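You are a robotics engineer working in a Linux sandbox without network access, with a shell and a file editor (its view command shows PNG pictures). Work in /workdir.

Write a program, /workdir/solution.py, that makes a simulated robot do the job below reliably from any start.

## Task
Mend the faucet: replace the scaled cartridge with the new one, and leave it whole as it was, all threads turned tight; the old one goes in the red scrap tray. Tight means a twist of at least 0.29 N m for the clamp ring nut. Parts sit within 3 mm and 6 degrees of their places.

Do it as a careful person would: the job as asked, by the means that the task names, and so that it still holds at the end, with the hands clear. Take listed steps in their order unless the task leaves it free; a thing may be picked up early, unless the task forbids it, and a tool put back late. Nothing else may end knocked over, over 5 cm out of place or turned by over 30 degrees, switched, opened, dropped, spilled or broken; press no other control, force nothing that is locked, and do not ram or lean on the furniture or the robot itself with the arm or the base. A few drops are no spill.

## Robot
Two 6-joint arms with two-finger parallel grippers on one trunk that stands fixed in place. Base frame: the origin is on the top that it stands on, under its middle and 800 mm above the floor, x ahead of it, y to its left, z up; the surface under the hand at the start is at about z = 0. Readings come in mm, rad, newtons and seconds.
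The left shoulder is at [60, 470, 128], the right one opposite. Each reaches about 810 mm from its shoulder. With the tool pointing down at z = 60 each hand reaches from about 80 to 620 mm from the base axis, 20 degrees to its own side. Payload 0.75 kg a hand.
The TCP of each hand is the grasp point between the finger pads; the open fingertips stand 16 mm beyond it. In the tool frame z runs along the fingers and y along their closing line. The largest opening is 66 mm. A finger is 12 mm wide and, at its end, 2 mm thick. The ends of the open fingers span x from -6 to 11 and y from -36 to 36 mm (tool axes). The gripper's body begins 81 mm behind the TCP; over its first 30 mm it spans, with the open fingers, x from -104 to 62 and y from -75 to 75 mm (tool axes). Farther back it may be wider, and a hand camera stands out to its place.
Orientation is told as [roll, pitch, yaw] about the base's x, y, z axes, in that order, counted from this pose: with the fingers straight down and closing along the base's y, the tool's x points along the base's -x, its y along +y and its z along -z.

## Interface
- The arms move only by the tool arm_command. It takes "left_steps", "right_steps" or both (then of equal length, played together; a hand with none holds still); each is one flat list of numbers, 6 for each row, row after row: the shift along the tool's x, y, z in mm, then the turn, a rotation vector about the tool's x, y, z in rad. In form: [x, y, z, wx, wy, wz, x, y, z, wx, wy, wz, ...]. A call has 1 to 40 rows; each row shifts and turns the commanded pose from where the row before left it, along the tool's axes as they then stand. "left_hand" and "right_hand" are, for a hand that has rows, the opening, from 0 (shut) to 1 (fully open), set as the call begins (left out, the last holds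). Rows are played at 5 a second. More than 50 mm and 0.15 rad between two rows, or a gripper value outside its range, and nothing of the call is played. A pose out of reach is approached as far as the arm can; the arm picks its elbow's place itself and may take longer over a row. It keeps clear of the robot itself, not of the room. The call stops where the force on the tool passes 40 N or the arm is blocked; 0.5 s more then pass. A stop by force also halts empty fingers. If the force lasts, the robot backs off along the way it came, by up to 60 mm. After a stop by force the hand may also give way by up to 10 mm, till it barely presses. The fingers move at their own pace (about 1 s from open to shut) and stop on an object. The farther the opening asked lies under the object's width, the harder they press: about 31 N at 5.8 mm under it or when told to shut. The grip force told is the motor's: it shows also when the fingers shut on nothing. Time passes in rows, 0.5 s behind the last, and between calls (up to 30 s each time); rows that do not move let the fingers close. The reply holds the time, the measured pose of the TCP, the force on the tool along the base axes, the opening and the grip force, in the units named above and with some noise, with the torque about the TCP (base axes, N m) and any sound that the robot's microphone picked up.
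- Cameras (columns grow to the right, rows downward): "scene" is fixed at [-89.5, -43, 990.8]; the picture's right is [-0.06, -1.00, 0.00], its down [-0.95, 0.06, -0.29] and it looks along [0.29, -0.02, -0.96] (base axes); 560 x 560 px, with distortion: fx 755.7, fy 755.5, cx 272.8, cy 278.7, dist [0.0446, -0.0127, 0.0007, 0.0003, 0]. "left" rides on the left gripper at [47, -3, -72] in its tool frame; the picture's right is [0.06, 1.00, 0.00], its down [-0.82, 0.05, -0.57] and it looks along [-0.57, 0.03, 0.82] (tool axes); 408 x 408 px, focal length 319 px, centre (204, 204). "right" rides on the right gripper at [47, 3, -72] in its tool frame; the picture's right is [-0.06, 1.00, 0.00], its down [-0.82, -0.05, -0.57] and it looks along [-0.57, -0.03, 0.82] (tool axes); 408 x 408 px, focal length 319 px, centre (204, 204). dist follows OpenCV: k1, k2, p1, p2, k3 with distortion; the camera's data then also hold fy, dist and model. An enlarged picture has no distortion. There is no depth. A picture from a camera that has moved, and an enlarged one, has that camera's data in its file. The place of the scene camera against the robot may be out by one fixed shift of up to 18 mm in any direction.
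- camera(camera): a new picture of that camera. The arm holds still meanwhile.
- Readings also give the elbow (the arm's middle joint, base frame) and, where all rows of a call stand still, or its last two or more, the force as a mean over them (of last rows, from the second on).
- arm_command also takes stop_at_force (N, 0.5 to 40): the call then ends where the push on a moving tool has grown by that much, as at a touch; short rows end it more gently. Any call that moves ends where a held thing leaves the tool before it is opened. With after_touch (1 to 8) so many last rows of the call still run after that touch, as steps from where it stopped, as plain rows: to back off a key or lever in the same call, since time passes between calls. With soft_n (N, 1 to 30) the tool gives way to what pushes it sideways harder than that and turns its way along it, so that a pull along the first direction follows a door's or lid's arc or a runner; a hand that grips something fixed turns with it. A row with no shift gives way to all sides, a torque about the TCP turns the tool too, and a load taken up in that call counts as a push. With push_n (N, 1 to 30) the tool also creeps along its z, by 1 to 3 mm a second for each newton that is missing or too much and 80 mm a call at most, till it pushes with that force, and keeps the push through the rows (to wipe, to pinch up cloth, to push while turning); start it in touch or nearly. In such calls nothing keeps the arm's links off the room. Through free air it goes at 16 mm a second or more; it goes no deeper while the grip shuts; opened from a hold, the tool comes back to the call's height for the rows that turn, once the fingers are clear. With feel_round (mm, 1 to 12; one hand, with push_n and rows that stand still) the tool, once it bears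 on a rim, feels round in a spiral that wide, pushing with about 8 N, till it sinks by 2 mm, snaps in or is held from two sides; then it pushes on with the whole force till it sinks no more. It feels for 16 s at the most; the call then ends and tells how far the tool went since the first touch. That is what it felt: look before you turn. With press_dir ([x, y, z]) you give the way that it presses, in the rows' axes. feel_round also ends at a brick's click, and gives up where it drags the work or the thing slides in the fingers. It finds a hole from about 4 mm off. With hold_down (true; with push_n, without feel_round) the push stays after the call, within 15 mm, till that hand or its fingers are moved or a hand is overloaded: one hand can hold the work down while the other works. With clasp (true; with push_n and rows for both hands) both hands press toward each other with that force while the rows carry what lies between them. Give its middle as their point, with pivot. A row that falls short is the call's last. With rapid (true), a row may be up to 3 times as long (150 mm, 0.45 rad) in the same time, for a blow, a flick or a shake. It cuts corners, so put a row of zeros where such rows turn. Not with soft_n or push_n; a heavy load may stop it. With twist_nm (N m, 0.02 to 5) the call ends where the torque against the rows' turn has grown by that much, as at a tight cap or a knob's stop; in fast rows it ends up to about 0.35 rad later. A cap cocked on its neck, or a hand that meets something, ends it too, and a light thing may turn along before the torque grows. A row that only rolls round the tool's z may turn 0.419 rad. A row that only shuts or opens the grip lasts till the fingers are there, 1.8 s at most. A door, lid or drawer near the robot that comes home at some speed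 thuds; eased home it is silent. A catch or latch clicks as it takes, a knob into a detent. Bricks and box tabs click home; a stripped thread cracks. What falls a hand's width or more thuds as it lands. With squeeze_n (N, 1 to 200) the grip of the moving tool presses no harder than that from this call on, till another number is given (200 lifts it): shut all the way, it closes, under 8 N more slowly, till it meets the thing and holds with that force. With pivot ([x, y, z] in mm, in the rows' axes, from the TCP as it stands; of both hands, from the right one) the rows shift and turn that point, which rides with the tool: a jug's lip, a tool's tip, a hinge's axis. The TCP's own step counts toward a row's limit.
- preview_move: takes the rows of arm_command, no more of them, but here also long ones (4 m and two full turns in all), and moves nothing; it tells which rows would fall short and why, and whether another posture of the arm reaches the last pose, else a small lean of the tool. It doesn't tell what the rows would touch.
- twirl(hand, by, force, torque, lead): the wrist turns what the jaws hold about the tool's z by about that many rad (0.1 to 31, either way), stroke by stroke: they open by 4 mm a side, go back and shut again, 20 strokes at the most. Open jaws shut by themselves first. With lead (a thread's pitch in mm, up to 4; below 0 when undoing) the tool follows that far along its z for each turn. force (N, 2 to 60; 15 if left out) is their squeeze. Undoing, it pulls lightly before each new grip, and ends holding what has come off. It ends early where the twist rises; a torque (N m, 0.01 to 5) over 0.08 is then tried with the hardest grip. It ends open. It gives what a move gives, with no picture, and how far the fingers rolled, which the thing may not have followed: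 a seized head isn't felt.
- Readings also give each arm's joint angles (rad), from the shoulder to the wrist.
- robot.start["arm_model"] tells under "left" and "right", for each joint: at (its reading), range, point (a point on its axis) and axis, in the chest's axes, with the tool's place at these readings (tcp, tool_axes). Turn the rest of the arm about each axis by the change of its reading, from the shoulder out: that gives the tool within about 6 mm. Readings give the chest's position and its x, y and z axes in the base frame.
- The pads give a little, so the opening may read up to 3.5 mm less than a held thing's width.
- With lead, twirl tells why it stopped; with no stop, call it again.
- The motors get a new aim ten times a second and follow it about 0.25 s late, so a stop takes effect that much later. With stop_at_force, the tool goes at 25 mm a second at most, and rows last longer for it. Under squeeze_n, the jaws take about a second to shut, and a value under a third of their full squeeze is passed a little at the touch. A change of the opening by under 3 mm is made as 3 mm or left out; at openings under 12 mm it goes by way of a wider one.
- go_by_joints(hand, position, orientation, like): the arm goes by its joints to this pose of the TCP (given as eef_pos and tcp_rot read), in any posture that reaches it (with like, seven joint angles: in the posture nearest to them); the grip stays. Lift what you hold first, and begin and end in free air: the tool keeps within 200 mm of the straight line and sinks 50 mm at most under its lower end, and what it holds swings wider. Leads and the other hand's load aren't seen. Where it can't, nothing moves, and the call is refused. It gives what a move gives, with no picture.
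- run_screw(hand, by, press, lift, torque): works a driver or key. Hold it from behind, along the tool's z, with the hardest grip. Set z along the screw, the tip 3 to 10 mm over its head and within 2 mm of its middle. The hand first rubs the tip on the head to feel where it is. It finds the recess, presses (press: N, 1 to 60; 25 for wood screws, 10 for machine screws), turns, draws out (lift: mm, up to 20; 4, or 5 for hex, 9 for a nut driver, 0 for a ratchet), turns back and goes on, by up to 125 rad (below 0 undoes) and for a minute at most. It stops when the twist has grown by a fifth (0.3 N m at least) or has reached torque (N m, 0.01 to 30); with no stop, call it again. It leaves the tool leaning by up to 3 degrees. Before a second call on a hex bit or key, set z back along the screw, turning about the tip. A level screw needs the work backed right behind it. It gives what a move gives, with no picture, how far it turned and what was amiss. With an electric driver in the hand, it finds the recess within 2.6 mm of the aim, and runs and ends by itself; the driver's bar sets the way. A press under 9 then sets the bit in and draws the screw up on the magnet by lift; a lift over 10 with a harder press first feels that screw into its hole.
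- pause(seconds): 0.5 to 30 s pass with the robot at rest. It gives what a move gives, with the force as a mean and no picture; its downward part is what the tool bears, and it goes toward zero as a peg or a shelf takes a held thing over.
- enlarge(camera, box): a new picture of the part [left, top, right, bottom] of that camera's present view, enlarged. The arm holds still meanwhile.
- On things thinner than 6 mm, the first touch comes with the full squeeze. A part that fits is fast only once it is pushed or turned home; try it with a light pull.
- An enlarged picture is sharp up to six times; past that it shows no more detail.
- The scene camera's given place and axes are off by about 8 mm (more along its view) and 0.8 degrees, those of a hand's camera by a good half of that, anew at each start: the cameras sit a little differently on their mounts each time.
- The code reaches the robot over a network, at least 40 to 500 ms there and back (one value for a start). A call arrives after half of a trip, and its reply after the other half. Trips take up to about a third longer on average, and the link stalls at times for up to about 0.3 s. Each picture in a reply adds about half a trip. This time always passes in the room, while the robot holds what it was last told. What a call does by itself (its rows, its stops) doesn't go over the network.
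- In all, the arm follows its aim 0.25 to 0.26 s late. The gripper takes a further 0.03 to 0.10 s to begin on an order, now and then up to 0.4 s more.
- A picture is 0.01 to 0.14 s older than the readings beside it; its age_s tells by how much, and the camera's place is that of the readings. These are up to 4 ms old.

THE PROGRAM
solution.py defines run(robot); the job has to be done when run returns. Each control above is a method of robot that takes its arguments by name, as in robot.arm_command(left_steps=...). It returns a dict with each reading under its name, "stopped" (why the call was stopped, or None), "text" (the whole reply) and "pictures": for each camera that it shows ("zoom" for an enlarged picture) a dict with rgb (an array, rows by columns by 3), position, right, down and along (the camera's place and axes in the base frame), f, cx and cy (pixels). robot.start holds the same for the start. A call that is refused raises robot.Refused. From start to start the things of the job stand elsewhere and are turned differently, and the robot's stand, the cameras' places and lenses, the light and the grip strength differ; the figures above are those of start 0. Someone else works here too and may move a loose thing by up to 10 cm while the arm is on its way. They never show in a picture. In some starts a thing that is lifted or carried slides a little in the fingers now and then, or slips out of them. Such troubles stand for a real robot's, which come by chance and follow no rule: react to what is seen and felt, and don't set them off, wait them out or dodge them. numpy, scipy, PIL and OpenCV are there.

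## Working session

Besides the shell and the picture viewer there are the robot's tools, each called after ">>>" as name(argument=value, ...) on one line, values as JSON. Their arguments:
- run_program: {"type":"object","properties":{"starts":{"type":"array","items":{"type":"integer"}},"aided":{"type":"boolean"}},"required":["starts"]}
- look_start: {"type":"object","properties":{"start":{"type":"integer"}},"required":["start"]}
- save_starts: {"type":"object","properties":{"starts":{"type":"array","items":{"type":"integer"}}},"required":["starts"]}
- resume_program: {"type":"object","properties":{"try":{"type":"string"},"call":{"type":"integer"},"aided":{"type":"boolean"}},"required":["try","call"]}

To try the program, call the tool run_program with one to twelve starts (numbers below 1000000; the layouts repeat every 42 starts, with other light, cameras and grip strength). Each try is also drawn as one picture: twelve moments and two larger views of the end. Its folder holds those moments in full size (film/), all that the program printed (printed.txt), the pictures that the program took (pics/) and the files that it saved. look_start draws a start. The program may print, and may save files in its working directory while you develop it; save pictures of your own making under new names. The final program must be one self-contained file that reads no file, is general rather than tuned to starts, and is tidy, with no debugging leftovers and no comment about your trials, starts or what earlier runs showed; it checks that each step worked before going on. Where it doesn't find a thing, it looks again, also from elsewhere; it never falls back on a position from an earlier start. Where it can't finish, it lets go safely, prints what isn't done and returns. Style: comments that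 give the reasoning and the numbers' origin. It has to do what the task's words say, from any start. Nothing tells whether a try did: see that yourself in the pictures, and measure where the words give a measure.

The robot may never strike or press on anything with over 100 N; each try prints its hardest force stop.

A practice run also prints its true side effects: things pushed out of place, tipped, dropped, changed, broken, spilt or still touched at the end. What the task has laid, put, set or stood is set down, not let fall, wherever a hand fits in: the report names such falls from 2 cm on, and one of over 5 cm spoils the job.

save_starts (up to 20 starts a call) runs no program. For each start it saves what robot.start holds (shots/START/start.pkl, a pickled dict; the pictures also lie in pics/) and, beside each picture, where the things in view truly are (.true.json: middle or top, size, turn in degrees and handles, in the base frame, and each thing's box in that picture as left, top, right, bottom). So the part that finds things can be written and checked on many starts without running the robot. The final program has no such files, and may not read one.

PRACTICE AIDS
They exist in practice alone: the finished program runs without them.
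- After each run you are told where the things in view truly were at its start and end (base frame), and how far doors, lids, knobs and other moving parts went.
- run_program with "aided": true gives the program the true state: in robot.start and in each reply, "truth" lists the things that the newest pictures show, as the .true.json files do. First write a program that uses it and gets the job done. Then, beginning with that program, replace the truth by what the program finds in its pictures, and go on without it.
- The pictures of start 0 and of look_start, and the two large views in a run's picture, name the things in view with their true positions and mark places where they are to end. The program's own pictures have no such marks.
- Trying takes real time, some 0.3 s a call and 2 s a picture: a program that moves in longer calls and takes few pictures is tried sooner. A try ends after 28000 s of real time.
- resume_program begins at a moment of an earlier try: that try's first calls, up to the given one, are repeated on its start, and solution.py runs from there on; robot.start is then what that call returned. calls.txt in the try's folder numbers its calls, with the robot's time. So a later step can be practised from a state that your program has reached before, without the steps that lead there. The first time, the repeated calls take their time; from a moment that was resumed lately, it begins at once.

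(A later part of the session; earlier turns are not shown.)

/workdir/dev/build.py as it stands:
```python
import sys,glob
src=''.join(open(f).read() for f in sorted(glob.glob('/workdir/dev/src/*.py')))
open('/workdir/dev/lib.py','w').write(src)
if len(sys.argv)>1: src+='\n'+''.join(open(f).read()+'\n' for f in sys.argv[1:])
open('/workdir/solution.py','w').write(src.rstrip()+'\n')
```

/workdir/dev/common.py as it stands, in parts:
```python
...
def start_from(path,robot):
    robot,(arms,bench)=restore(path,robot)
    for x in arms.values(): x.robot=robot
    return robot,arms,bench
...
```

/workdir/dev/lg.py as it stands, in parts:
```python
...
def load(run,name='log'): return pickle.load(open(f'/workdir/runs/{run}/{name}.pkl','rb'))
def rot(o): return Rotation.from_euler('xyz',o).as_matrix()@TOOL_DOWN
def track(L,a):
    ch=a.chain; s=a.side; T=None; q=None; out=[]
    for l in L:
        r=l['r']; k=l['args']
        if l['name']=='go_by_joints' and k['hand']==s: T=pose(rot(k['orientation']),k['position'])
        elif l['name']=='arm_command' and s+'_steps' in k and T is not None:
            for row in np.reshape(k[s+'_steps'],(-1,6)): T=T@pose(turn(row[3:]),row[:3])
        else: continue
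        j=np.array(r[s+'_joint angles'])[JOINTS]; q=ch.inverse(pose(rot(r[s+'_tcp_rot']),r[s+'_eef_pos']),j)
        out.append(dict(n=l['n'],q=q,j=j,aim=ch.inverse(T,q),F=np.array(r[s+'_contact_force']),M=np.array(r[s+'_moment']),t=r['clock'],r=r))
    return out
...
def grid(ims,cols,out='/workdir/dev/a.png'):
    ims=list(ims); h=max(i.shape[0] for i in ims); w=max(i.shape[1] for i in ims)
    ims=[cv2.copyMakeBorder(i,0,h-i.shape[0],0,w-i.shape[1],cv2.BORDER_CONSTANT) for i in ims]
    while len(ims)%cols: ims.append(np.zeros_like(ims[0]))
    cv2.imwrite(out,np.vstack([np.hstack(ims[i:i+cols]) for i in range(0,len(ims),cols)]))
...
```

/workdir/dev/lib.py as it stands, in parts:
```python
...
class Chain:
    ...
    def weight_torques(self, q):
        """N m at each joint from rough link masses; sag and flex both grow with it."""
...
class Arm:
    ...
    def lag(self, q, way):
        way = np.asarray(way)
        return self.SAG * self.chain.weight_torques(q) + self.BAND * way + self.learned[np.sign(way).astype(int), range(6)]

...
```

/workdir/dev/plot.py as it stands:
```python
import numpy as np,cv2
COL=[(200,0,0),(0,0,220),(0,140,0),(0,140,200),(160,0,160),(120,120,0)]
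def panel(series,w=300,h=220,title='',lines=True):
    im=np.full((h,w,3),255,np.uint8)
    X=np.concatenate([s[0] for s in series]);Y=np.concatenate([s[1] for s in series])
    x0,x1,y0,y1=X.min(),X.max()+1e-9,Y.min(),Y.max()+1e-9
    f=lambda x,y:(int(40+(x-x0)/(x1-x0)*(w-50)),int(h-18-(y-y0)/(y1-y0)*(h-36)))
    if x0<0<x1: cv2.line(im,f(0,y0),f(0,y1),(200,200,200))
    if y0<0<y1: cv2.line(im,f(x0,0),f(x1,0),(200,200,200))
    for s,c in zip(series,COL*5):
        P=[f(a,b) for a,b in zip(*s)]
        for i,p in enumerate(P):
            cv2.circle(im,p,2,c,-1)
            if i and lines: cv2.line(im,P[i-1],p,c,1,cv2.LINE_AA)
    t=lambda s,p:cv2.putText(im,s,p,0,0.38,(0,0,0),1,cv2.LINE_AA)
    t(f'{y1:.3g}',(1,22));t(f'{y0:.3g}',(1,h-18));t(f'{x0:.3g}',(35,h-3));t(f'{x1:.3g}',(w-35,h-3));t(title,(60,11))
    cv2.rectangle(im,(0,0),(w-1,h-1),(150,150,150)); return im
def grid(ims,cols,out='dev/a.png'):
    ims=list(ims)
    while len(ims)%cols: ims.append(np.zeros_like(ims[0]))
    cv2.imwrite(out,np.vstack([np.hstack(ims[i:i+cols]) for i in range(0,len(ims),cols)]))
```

>>> resume_program(try="010_start2", call=17)

```text
start 2: the program ran to its end; ended at 746 s after 86 calls; force stops 0; side effects: none; picture: runs/018_start2/film.png
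truly, at the start (base frame, mm): new cartridge middle [238.0, 282.0, 46.0], turned 109.0 degrees; dome cover middle [200.0, 50.0, 102.0], turned -90.0 degrees; faucet handle middle [200.0, 16.0, 136.0], turned -90.0 degrees; scrap top [300.0, -180.0, 13.0], turned -90.0 degrees; faucet body middle [200.0, 22.0, 52.0], turned -90.0 degrees; red scrap tray middle [300.0, -180.0, 23.0], turned -90.0 degrees; blue work board middle [240.0, 40.0, 13.0], turned -90.0 degrees; faucet leaflet middle [483.0, 40.0, 133.0], turned -90.0 degrees; measuring jug middle [470.0, 370.0, 73.0], turned 140.0 degrees; glass cleaner spray trigger middle [463.0, 515.0, 225.0], turned to -0.0 degrees (shut 0.0, open 20.0); new toilet roll middle [510.0, -270.0, 57.0], turned 0.0 degrees; glass cleaner spray middle [500.0, 515.0, 135.0], turned 0.0 degrees; mug middle [300.0, 570.0, 48.0], turned 0.0 degrees
truly, at the end (base frame, mm): new cartridge middle [238.0, 282.0, 46.0], turned 109.0 degrees; dome cover middle [200.0, 50.0, 102.0], turned -90.0 degrees; faucet handle middle [200.0, 16.0, 136.0], turned -90.0 degrees; scrap top [300.0, -180.0, 13.0], turned -90.0 degrees; faucet body middle [200.0, 22.0, 52.0], turned -90.0 degrees; blue work board middle [240.0, 40.0, 13.0], turned -90.0 degrees; red scrap tray middle [300.0, -180.0, 23.0], turned -90.0 degrees; check stamp middle [400.0, -360.0, 35.0], turned -90.0 degrees; cleaning check card middle [230.0, -440.0, 0.0], turned -88.0 degrees; faucet leaflet middle [483.0, 40.0, 133.0], turned -90.0 degrees; new toilet roll middle [510.0, -270.0, 57.0], turned 0.0 degrees; ink pad middle [414.0, -525.0, 7.0], turned 0.0 degrees; measuring jug middle [470.0, 370.0, 73.0], turned 140.0 degrees
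truly, parts that move: glass cleaner spray trigger turns from 0 (shut) to 20 (open) degrees: -0 at the start, -0 to -0 on the way, -0 at the end
x.04 expected [12.8  0.   0.   0.   0.   0. ] got [ 0.  -0.5  0.2  0.  -4.   1. ]
x-.004 expected [-3.2  0.   0.   0.   0.   0. ] got [0.  0.  0.1 0.  0.  0. ]
rz.0004 expected [ 0.  0.  0.  0.  0. 96.] got [  0.5  -0.3  -0.6  -3.    0.  -83. ]
rz-.00004 expected [  0.   0.   0.   0.   0. -32.] got [-0.3 -0.1  0.4 -1.   2.  -1. ]
rx.0004 expected [ 0.  0.  0. 64.  0.  0.] got [  0.4  -1.1   0.4 -47.    0.   -6. ]
[ 245.2 -302.5  243.    -7.    24.   601. ]
[ 245.4 -302.1  243.4   -3.    23.   602. ]
[ 246.5 -302.4  243.5   -7.    25.   597. ]
[ 247.1 -301.3  242.7   -5.    23.   600. ]
[ 246.  -302.   243.5   -5.    24.   599. ]
[ 247.  -302.8  244.3   -5.    23.   599. ]
[ 246.  -301.4  242.8   -9.    24.   598. ]
[ 245.9 -302.7  243.    -7.    21.   599. ]

[ 245.1 -301.6  243.3   -4.    25.   602. ]
[ 246.4 -301.6  243.4   -3.    23.   599. ]
[ 245.9 -301.1  244.    -3.    19.   597. ]
[ 248.  -301.8  243.1   -5.    21.   597. ]
[ 247.1 -302.   244.6   -9.    22.   600. ]
[ 247.5 -301.8  244.    -7.    21.   599. ]
[ 247.3 -301.7  242.9   -4.    21.   599. ]
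[ 246.2 -302.8  244.5   -5.    23.   599. ]

[ 246.3 -302.1  242.9   -4.    24.   602. ]
[ 245.6 -301.5  242.5   -7.    23.   599. ]
[ 246.7 -301.   244.8   -4.    19.   597. ]
[ 246.  -302.6  243.8   -7.    24.   598. ]
[ 246.2 -302.6  242.2   -7.    22.   598. ]
[ 245.5 -301.8  243.3   -3.    23.   598. ]
[ 246.3 -302.6  244.4   -7.    22.   597. ]
[ 246.2 -301.8  243.1   -9.    22.   599. ]
```

```bash
cd /workdir; cat > dev/e3.py <<'EOF'
def run(robot):
    robot,arms,bench=start_from('010_start2/c0',robot)
    def rd(r): return np.r_[r['right_eef_pos'],np.array(r['right_tcp_rot'])*1000]
    p=rd(robot.go_by_joints(hand='right',position=[250,-300,250],orientation=[0,0,0]))
    Z=lambda i,*v: sum([list(np.eye(6)[i]*x) for x in v],[])
    for name,rows,n in [('x.06',Z(0,.06)*40,8),('x-.14',Z(0,-.14)*40,8),('rz.00014',Z(5,.00014)*40,15),('rz big',Z(5,.1204,-.0606,-.0598)*13,8),('x big',Z(0,20.04,-10.06,-9.98)*13,10),
        ('x.04 with z',([.04,0,2,0,0,0]+[.04,0,-2,0,0,0])*20,8)]:
        for k in range(n): r=robot.arm_command(right_steps=rows)
        print(name,'expected',np.reshape(rows,(-1,6)).sum(0)*n*[1,1,1,1000,1000,1000],'got',rd(r)-p); p=rd(r)
EOF
python3 dev/build.py dev/harness.py dev/common.py dev/e3.py; python3 -c "import solution"
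```

```text
(no output)
```

>>> resume_program(try="010_start2", call=17)

```text
start 2: the program ran to its end; ended at 525 s after 58 calls; force stops 0; side effects: none; picture: runs/019_start2/film.png
truly, at the start (base frame, mm): new cartridge middle [238.0, 282.0, 46.0], turned 109.0 degrees; dome cover middle [200.0, 50.0, 102.0], turned -90.0 degrees; faucet handle middle [200.0, 16.0, 136.0], turned -90.0 degrees; scrap top [300.0, -180.0, 13.0], turned -90.0 degrees; faucet body middle [200.0, 22.0, 52.0], turned -90.0 degrees; red scrap tray middle [300.0, -180.0, 23.0], turned -90.0 degrees; blue work board middle [240.0, 40.0, 13.0], turned -90.0 degrees; faucet leaflet middle [483.0, 40.0, 133.0], turned -90.0 degrees; measuring jug middle [470.0, 370.0, 73.0], turned 140.0 degrees; glass cleaner spray trigger middle [463.0, 515.0, 225.0], turned to -0.0 degrees (shut 0.0, open 20.0); new toilet roll middle [510.0, -270.0, 57.0], turned 0.0 degrees; glass cleaner spray middle [500.0, 515.0, 135.0], turned 0.0 degrees; mug middle [300.0, 570.0, 48.0], turned 0.0 degrees
truly, at the end (base frame, mm): new cartridge middle [238.0, 282.0, 46.0], turned 109.0 degrees; dome cover middle [200.0, 50.0, 102.0], turned -90.0 degrees; faucet handle middle [200.0, 16.0, 136.0], turned -90.0 degrees; scrap top [300.0, -180.0, 13.0], turned -90.0 degrees; faucet body middle [200.0, 22.0, 52.0], turned -90.0 degrees; blue work board middle [240.0, 40.0, 13.0], turned -90.0 degrees; red scrap tray middle [300.0, -180.0, 23.0], turned -90.0 degrees; check stamp middle [400.0, -360.0, 35.0], turned -90.0 degrees; cleaning check card middle [230.0, -440.0, 0.0], turned -88.0 degrees; faucet leaflet middle [483.0, 40.0, 133.0], turned -90.0 degrees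; new toilet roll middle [510.0, -270.0, 57.0], turned 0.0 degrees; ink pad middle [414.0, -525.0, 7.0], turned 0.0 degrees; night light middle [575.0, -460.0, 163.0], turned -90.0 degrees; ink pad lid middle [485.0, -525.0, 2.0], turned to 180.0 degrees (shut 0.0, open 180.0); measuring jug middle [470.0, 370.0, 73.0], turned 140.0 degrees
truly, parts that move: glass cleaner spray trigger turns from 0 (shut) to 20 (open) degrees: -0 at the start, -0 to -0 on the way, -0 at the end; ink pad lid turns from 0 (shut) to 180 (open) degrees: 180 at the start, 180 to 180 on the way, 180 at the end
x.06 expected [19.2  0.   0.   0.   0.   0. ] got [-30.6   1.9  -2.9  -4.    6.   -4. ]
x-.14 expected [-44.8   0.    0.    0.    0.    0. ] got [26.3 -1.6 -2.8 -5.   7.   3. ]
rz.00014 expected [ 0.  0.  0.  0.  0. 84.] got [   3.2   -0.3    1.9    0.    -5.  -109. ]
rz big expected [ 0.  0.  0.  0.  0. -0.] got [-0.4  1.4 -0.2  5.   1.  -4. ]
x big expected [-0.  0.  0.  0.  0.  0.] got [ 9.7 -2.8 -1.4 -8.   5.   7. ]
x.04 with z expected [12.8  0.   0.   0.   0.   0. ] got [ 3.1  1.1  0.9  5.  -5.   0. ]
```

```bash
cd /workdir/dev; sed -i 's/T=T@pose(turn(row\[3:\]),row\[:3\])/T=T@(pose(turn(np.radians(np.degrees(row[3:]).round(2))),row[:3].round(1)) if rnd else pose(turn(row[3:]),row[:3]))/; s/def track(L,a):/def track(L,a,rnd=True):/' lg.py; cat > x.py <<'EOF'
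from lg import *
import plot
L=sum([load(r) for r in('010_start2','012_start2','014_start2','015_start2','016_start2','017_start2')],[]); a=load('010_start2','c0')[1][0]['left']
P=[]
for rnd in (False,True):
    O=track(L,a,rnd); n=np.array([o['n'] for o in O]); lag=np.array([o['aim']-o['q']-a.SAG*a.chain.weight_torques(o['q']) for o in O])*1000
    for j in (0,1,2,5): P.append(plot.panel([(n,lag[:,j])],450,300,f'{j} {rnd}',False))
plot.grid(P,4,'a.png')
EOF
python3 x.py
```

```text
(no output)
```

View /workdir/dev/a.png

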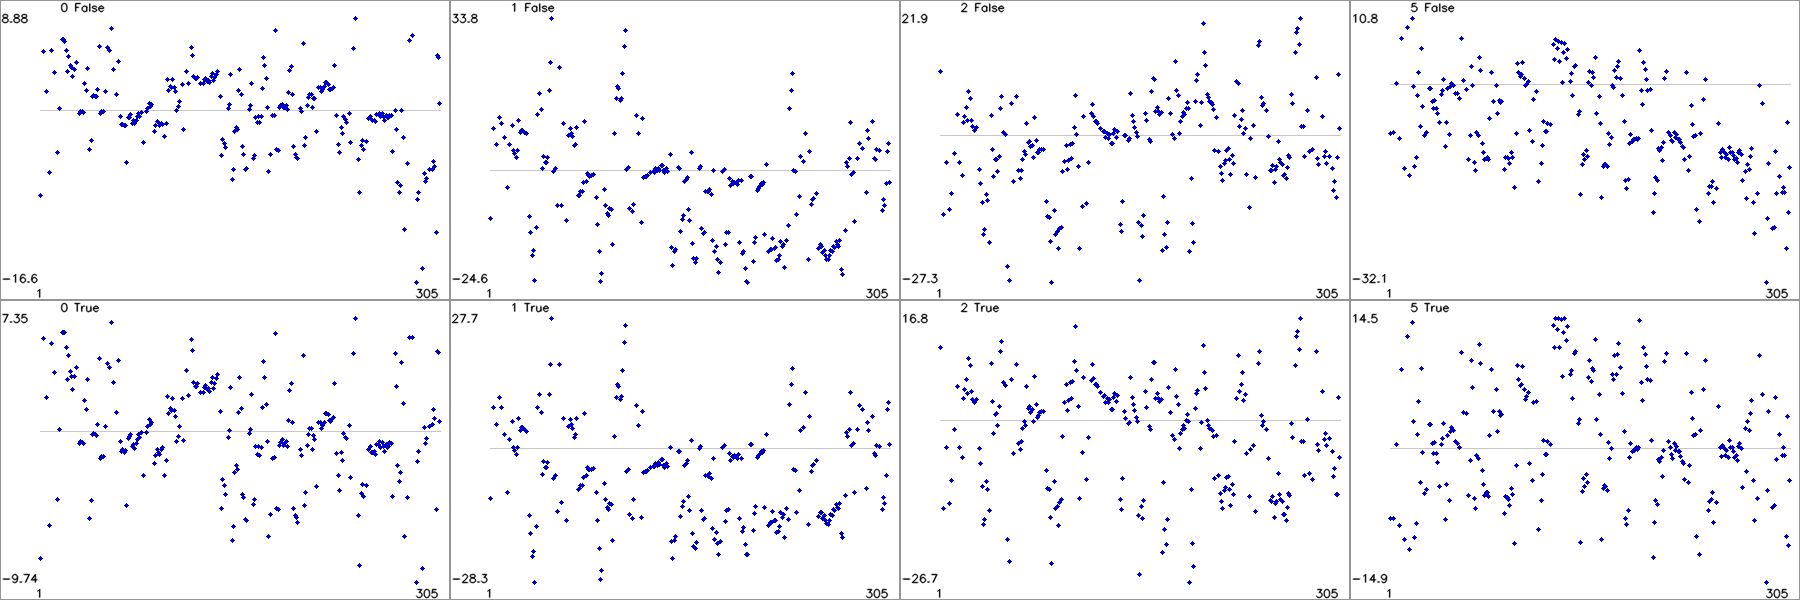

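```bash
cd /workdir; ls; ls dev dev/src; wc -l dev/src/*.py dev/*.py
```

```text
dev
pics
runs
shots
solution.py
start0
dev:
a.png
an1.py
an2.py
an3.py
an4.py
an5.py
an6.py
an7.py
an8.py
an9.py
ba.py
base.py
build.py
cal.pkl
common.py
e1.py
e2.py
e3.py
harness.py
lg.py
lib.py
m0.png
mont.py
plot.py
src
summ.py
t1.py
t2.py
trk.pkl
vis0.py
x.py

dev/src:
10_geom.py
20_picture.py
30_board.py
40_model.py
50_arm.py
    91 dev/src/10_geom.py
   100 dev/src/20_picture.py
   159 dev/src/30_board.py
   217 dev/src/40_model.py
   178 dev/src/50_arm.py
    21 dev/an1.py
    18 dev/an2.py
    19 dev/an3.py
    35 dev/an4.py
    50 dev/an5.py
    49 dev/an6.py
    34 dev/an7.py
    35 dev/an8.py
    31 dev/an9.py
    44 dev/ba.py
    36 dev/base.py
     5 dev/build.py
    49 dev/common.py
    20 dev/e1.py
    21 dev/e2.py
     9 dev/e3.py
    38 dev/harness.py
    53 dev/lg.py
   745 dev/lib.py
    10 dev/mont.py
    21 dev/plot.py
    13 dev/summ.py
     9 dev/t1.py
    16 dev/t2.py
    81 dev/vis0.py
     8 dev/x.py
  2215 total
```

```bash
cd /workdir; cat dev/src/10_geom.py dev/src/20_picture.py dev/src/30_board.py
```

```text
import math

import cv2
import numpy as np
from scipy.optimize import least_squares
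from scipy.spatial.transform import Rotation

# Units: mm, rad, N. Unless said otherwise, places are in the BENCH frame: its origin is on the
# table under the faucet's axis, z is up and the spout points along -y.

inv = np.linalg.inv
norm = np.linalg.norm
UP = np.array([0.0, 0.0, 1.0])
TOOL_DOWN = np.diag([-1.0, 1.0, -1.0])      # the tool's axes at roll = pitch = yaw = 0


class Failed(Exception):
    """A step that did not work; the text says which."""


def turn(vector):
    return cv2.Rodrigues(np.asarray(vector, float))[0]


def turn_vector(matrix):
    return Rotation.from_matrix(matrix).as_rotvec()


def pose(axes, place):
    result = np.eye(4)
    result[:3, :3], result[:3, 3] = axes, place
    return result


def flat_pose(x, y, yaw=0.0, z=0.0):
    return pose(turn([0, 0, yaw]), [x, y, z])


def down_pose(x, y, z, yaw):
    """The tool with its fingers straight down; at yaw 0 they close along y."""
    return pose(turn([0, 0, yaw]) @ TOOL_DOWN, [x, y, z])


def nudged(start, step):
    """A pose shifted by step[:3] and turned about its own origin by step[3:], in outer axes."""
    return pose(turn(step[3:]) @ start[:3, :3], start[:3, 3] + step[:3])


def shifted(start, x=0.0, y=0.0, z=0.0):
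    return pose(start[:3, :3], start[:3, 3] + [x, y, z])


def gap(goal, start):
    """The step that nudges start into goal."""
    return np.r_[goal[:3, 3] - start[:3, 3], turn_vector(goal[:3, :3] @ start[:3, :3].T)]


def apply(frame, points):
    return np.asarray(points, float) @ frame[:3, :3].T + frame[:3, 3]


def unit(vectors):
    return vectors / (norm(vectors, axis=-1, keepdims=True) + 1e-12)


def wrap(angle, period=2 * math.pi):
    return (angle + period / 2) % period - period / 2


def heading(frame):
    """The yaw of a frame, read from its y axis, which an upright part and the tool share."""
    return math.atan2(-frame[0, 1], frame[1, 1])


def tilt_of(frame):
    return math.acos(min(1.0, abs(frame[2, 2])))


def ring(radius, z, count=24):
    angles = np.arange(count) * 2 * math.pi / count
    return np.c_[radius * np.cos(angles), radius * np.sin(angles), np.full(count, float(z))]


def cylinder(radius, bottom, top):
    return np.vstack([ring(radius, bottom), ring(radius, top)])


def box(xs, ys, zs):
    return np.array([[x, y, z] for x in xs for y in ys for z in zs], float)


# ---------------------------------------------------------------------------------------------
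# Pictures
# ---------------------------------------------------------------------------------------------

def sample(image, pixels):
    """Bilinear samples at an (n, m, 2) array of pixels."""
    pixels = np.asarray(pixels, np.float32)
    return cv2.remap(image, pixels[..., 0], pixels[..., 1], cv2.INTER_LINEAR,
                     borderMode=cv2.BORDER_REPLICATE)


def blur(image, sigma):
    return cv2.GaussianBlur(image, (0, 0), sigma)


class Picture:
    """A pinhole picture. Its pose starts as the robot told it and is corrected by its owner."""

    def __init__(self, data):
        self.f, self.size = data["f"], data["rgb"].shape[0]
        self.centre = np.array([data["cx"], data["cy"]]) - 0.5      # told from the pixel's corner
        rgb = data["rgb"]
        if data.get("dist") is not None:
            cx, cy = self.centre
            lens = np.array([[self.f, 0, cx], [0, data.get("fy", self.f), cy], [0, 0, 1]])
            ideal = np.array([[self.f, 0, cx], [0, self.f, cy], [0, 0, 1]])
            rgb = cv2.undistort(rgb, lens, np.asarray(data["dist"], float), None, ideal)
        self.rgb = rgb.astype(np.float32)
        axes = np.column_stack([data["right"], data["down"], data["along"]])
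        self.pose = pose(Rotation.from_matrix(axes).as_matrix(), data["position"])
        # Ratios of the colours stay the same in a shadow, unlike the brightness.
        smooth = blur(self.rgb, 0.9) + 6
        self.blue = np.log(smooth[..., 2] / smooth[..., 0])
        self.deep = np.log(smooth[..., 2] / smooth[..., 1])
        self.warm = np.log(smooth[..., 0] / smooth[..., 1])
        self.light = smooth.mean(2)
        self.board_blue = self._board_level()
        self.hidden = np.zeros(self.blue.shape, np.uint8)           # behind the hand's own fingers

    def _board_level(self):
        """The board is by far the largest blue thing: about 0.8 to 1.2, by the colour cast."""
        counts, edges = np.histogram(self.blue[self.light > 25], 45, (0.6, 1.5))
        if counts.sum() < 300:
            return 1.0
        return float(edges[np.convolve(counts, np.ones(7), "same").argmax()]) + 0.01

    def project(self, points, camera=None):
        camera = self.pose if camera is None else camera
        local = (np.asarray(points, float) - camera[:3, 3]) @ camera[:3, :3]
        return self.f * local[..., :2] / np.maximum(local[..., 2:], 1.0) + self.centre

    def depth(self, points, camera=None):
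        camera = self.pose if camera is None else camera
        return (np.asarray(points, float) - camera[:3, 3]) @ camera[:3, 2]

    def rays(self, pixels):
        local = (np.asarray(pixels, float) - self.centre) / self.f
        return np.concatenate([local, np.ones_like(local[..., :1])], -1) @ self.pose[:3, :3].T

    def at_height(self, pixels, z):
        rays = self.rays(pixels)
        reach = (z - self.pose[2, 3]) / np.minimum(rays[..., 2:], -1e-3)
        return self.pose[:3, 3] + reach * rays

    def inside(self, pixels, margin=3):
        return ((pixels > margin) & (pixels < self.size - 1 - margin)).all(-1)

    def lookup(self, image, pixels):
        index = np.clip(np.rint(pixels), 0, self.size - 1).astype(int)
        return image[index[..., 1], index[..., 0]]

    def paint(self, canvas, points, value, camera=None):
        """Fills the outline of a convex solid on a canvas of any scale."""
        camera = self.pose if camera is None else camera
        local = (points - camera[:3, 3]) @ camera[:3, :3]
        near = local[:, 2] < 10
        if near.all():
            return
        if near.any():      # cut off what lies behind the lens
            behind, ahead = local[near][:, None], local[~near][None]
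            share = (10 - behind[..., 2:]) / (ahead[..., 2:] - behind[..., 2:])
            local = np.vstack([local[~near], (behind + share * (ahead - behind)).reshape(-1, 3)])
        pixels = self.f * local[:, :2] / local[:, 2:] + self.centre
        pixels = (pixels + 0.5) * canvas.shape[0] / self.size - 0.5
        cv2.fillConvexPoly(canvas, cv2.convexHull(np.rint(pixels * 8).astype(np.int32)), value,
                           cv2.LINE_8, 3)

    def outline(self, solids, margin=0, camera=None):
        mask = np.zeros(self.blue.shape, np.uint8)
        for solid in solids:
            self.paint(mask, solid, 1, camera)
        return cv2.dilate(mask, np.ones((2 * margin + 1,) * 2, np.uint8)) if margin else mask

    def normals(self, points, tangents, camera=None):
        """Where the points of an edge fall in the picture, and the edge's normals there."""
        pixels = self.project(points, camera)
        along = unit(self.project(points + 0.1 * tangents, camera) - pixels)
        return pixels, np.c_[-along[:, 1], along[:, 0]]


# ---------------------------------------------------------------------------------------------
# The work board and the faucet's base plate: the gauge that every camera is set by
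# ---------------------------------------------------------------------------------------------

# Sizes as measured in pictures from many sides.
BOARD_X, BOARD_Y, BOARD_TOP = (-95.0, 175.0), (-300.0, 280.0), 9.0
PLATE_X, PLATE_Y, PLATE_TOP = (-49.9, 49.9), (-104.9, 54.8), 23.0
BOARD = box(BOARD_X, BOARD_Y, (0, BOARD_TOP))
PLATE = box(PLATE_X, PLATE_Y, (BOARD_TOP, PLATE_TOP))
BODY = [cylinder(32, PLATE_TOP, 27), cylinder(27.5, PLATE_TOP, 94), box((-15, 15), (-112, 0), (45, 72))]
WHOLE_FAUCET = BODY + [cylinder(27.5, 84, 112), cylinder(18, 112, 144), box((-11, 11), (-86, 0), (132, 149))]


def slab_edges(xs, ys, zs, rounding, eye, spacing):
    """The outline of a slab with rounded edges as seen from eye: points, tangents, outward normals."""
    parts = []
    for axis, side in ((0, 0), (0, 1), (1, 0), (1, 1)):
        out, along = np.eye(3)[axis] * (2 * side - 1), np.eye(3)[1 - axis]
        low, high = (ys, xs)[axis]
        level = (xs, ys)[axis][side]
        side_seen = (eye[axis] - level) * out[axis] > -rounding
        z = zs[0] + rounding if side_seen else zs[1] - rounding
        core = np.abs(out) * level - out * rounding + UP * z
        normal = unit(np.cross(along, eye - core))
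        normal *= np.sign(normal @ out)
        points = core + normal * rounding + np.arange(low + 6, high - 5, spacing)[:, None] * along
        parts.append(np.hstack([points, np.tile(np.r_[along, normal], (len(points), 1))]))
    return np.vstack(parts)


def board_edges(picture, reach, covers):
    """Finds the borders of the blue within reach pixels of where the picture's pose puts them.

    Returns the model's points, the pixels found and the normals (toward the blue)."""
    eye = picture.pose[:3, 3]
    rim = slab_edges(BOARD_X, BOARD_Y, (0, BOARD_TOP), 1.5, eye, 4.0)
    rim[:, 6:] *= -1
    model = np.vstack([rim, slab_edges(PLATE_X, PLATE_Y, (BOARD_TOP, PLATE_TOP), 2.0, eye, 3.0)])
    blocked = picture.outline(covers, 5) | picture.hidden
    pixels = picture.project(model[:, :3])
    keep = (picture.depth(model[:, :3]) > 20) & picture.inside(pixels) & (picture.lookup(blocked, pixels) == 0)
    # The plate hides the rim of the board behind it from a low eye.
    keep[:len(rim)] &= picture.lookup(picture.outline([PLATE], 4), pixels[:len(rim)]) == 0
    model = model[keep]
    if len(model) < 8:
        return np.zeros((0, 3)), np.zeros((0, 2)), np.zeros((0, 2))
    points = model[:, :3]
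    pixels, normals = picture.normals(points, model[:, 3:6])
    normals *= np.sign(((picture.project(points + model[:, 6:]) - pixels) * normals).sum(1))[:, None]

    def across(image, middles, steps):
        return sample(image, middles[:, None] + steps[None, :, None] * normals[:, None])

    steps = np.arange(-reach - 4, reach + 4.01, 0.5)
    blue = across(picture.blue, pixels, steps)
    inner, outer = blue[:, 16:], blue[:, :-16]
    score = np.minimum(inner - outer, 0.6) * (np.abs(inner - picture.board_blue) < 0.25)
    score *= across(picture.warm, pixels, steps)[:, :-16] < 0.55            # not the red tray
    score += 0.3 * np.clip(blue[:, 10:-6] - blue[:, 6:-10], 0, 0.5) - 0.1 * np.abs(steps[8:-8]) / reach
    found = pixels + steps[8:-8][score.argmax(1)][:, None] * normals
    # To a fraction of a pixel: the share of blue in each sample, with the other colour nulled.
    steps = np.arange(-3.5, 3.51, 0.25)
    for _ in range(2):
        colours = across(picture.rgb, found, steps)
        level = colours[..., 2] - colours[..., 0] * np.exp(across(picture.blue, found, np.array([-3.0])))
        low, high = level[:, :4].mean(1, keepdims=True), level[:, -4:].mean(1, keepdims=True)
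        share = np.clip((level - low) / np.maximum(high - low, 1.0), -0.2, 1.2)
        found = found + np.clip(5.25 * (0.5 - share[:, 4:-4].mean(1)), -1.5, 1.5)[:, None] * normals
    good = (score.max(1) > 0.3) & picture.inside(found) & (picture.lookup(blocked, found) == 0)
    return points[good], found[good], normals[good]


def edge_errors(picture, camera, points, pixels, normals):
    """The edges' misses in pixels, and their derivatives by a nudge of the camera."""
    offset = points - camera[:3, 3]
    local = offset @ camera[:3, :3]
    flat = local[:, :2] / local[:, 2:]
    errors = ((picture.f * flat + picture.centre - pixels) * normals).sum(1)
    slope = np.c_[normals, -(normals * flat).sum(1)] * (picture.f / local[:, 2:]) @ camera[:3, :3].T
    return errors, np.c_[-slope, np.cross(slope, offset)]


def rough_align(picture, covers, spread):
    """Slides a drawing of the board over the blurred picture; works from some 60 pixels off."""
    size = 136
    seen = (picture.blue > picture.board_blue - 0.28).astype(np.float32)
    known = ((picture.hidden == 0) & (picture.warm < 0.55) & (picture.light > 16)).astype(np.float32)
    seen, known = (cv2.resize(a, (size, size), interpolation=cv2.INTER_AREA) for a in (seen, known))
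    start, step = picture.pose, np.zeros(6)

    def misses(step):
        canvas = np.zeros((size, size), np.float32)
        for solid, value in [(BOARD, 1), (PLATE, 0)] + [(cover, 0) for cover in covers]:
            picture.paint(canvas, solid, value, nudged(start, step))
        return (canvas - seen) * known

    probes = np.diag([4.0, 4.0, 4.0, 0.015, 0.015, 0.015])
    for sigma in (12, 12, 8, 8, 5, 5, 3, 3, 2, 2):
        errors = blur(misses(step), sigma).ravel()
        slopes = np.array([blur(misses(step + p) - misses(step - p), sigma).ravel() / (2 * p.sum())
                           for p in probes])
        weights = 0.2 / (1 + (errors / 0.3) ** 2)
        step -= np.linalg.solve((slopes * weights) @ slopes.T + np.diag(spread ** -2.0),
                                (slopes * weights) @ errors + step / spread ** 2)
    picture.pose = nudged(start, step)


def align(picture, covers, spread, reaches=(12, 5, 3)):
    """Corrects a picture's pose by the board's edges. Returns how many of them fit."""
    start, fitting = picture.pose, 0
    for reach in reaches:
        edges = board_edges(picture, reach, covers)
        for _ in range(5):
            errors, slopes = edge_errors(picture, picture.pose, *edges)
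            weights = 2 / (1 + (errors / (0.15 * reach)) ** 2)
            step = np.linalg.solve((slopes.T * weights) @ slopes + np.diag(spread ** -2.0),
                                   (slopes.T * weights) @ errors + gap(picture.pose, start) / spread ** 2)
            picture.pose = nudged(picture.pose, -step)
            fitting = int((np.abs(errors) < 1).sum())
    return fitting


def find_bench(picture):
    """The bench frame in the base frame and the count of edge points that bear it out, or None.

    The picture (with its pose in the base frame) is laid onto the board's plane, and a drawing of
    the board is tried there in every place and turn. The base plate lies off the board's middle,
    so its edges tell the two ends apart."""
    cell, half, told = 5.0, 150, picture.pose
    axis = (np.arange(2 * half) - half) * cell
    ground = np.stack(np.meshgrid(axis + 250, axis, [BOARD_TOP], indexing="ij"), -1)[:, :, 0]
    pixels = picture.project(ground)
    blue = sample(picture.blue, pixels) - picture.board_blue
    bare = (blue < -0.6) & (sample(picture.light, pixels) > 75) & (sample(picture.warm, pixels) < 0.4)
    votes = np.where(np.abs(blue) < 0.25, 1.0, np.where(bare, -1.0, -0.15))     # dark: an arm in the way
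    votes = (votes * (picture.inside(pixels) & (picture.depth(ground) > 20))).astype(np.float32)
    grid = np.stack(np.meshgrid(*[np.arange(-80, 81) * cell] * 2, [0.0], indexing="ij"), -1)[:, :, 0]
    best, middle = 1200, None                       # at least a quarter of the board must show
    for yaw in np.radians(np.arange(-90, 90, 2.0)):
        x, y = np.abs(np.moveaxis(grid @ turn([0, 0, yaw]), -1, 0)[:2])
        outside = np.maximum(x - np.ptp(BOARD_X) / 2, y - np.ptp(BOARD_Y) / 2)
        drawing = np.where(outside < 0, 1.0, np.where(outside < 25, -0.5, 0.0))
        scores = cv2.matchTemplate(votes, drawing.astype(np.float32), cv2.TM_CCORR)
        i, j = np.unravel_index(scores.argmax(), scores.shape)
        if scores[i, j] > best:
            best, middle = scores[i, j], flat_pose(*ground[i + 80, j + 80, :2], yaw)
    if middle is None:
        return None
    results = []
    spread = np.array([25, 25, 20, 0.03, 0.03, 0.05])
    for end in (0, math.pi):
        picture.pose = inv(middle @ flat_pose(0, 0, end) @ flat_pose(-np.mean(BOARD_X), -np.mean(BOARD_Y))) @ told
        rough_align(picture, WHOLE_FAUCET, spread)
        results.append((align(picture, WHOLE_FAUCET, spread), picture.pose))
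    fitting, picture.pose = max(results, key=lambda result: result[0])
    bench = told @ inv(picture.pose)
    return flat_pose(bench[0, 3], bench[1, 3], heading(bench)), fitting
```

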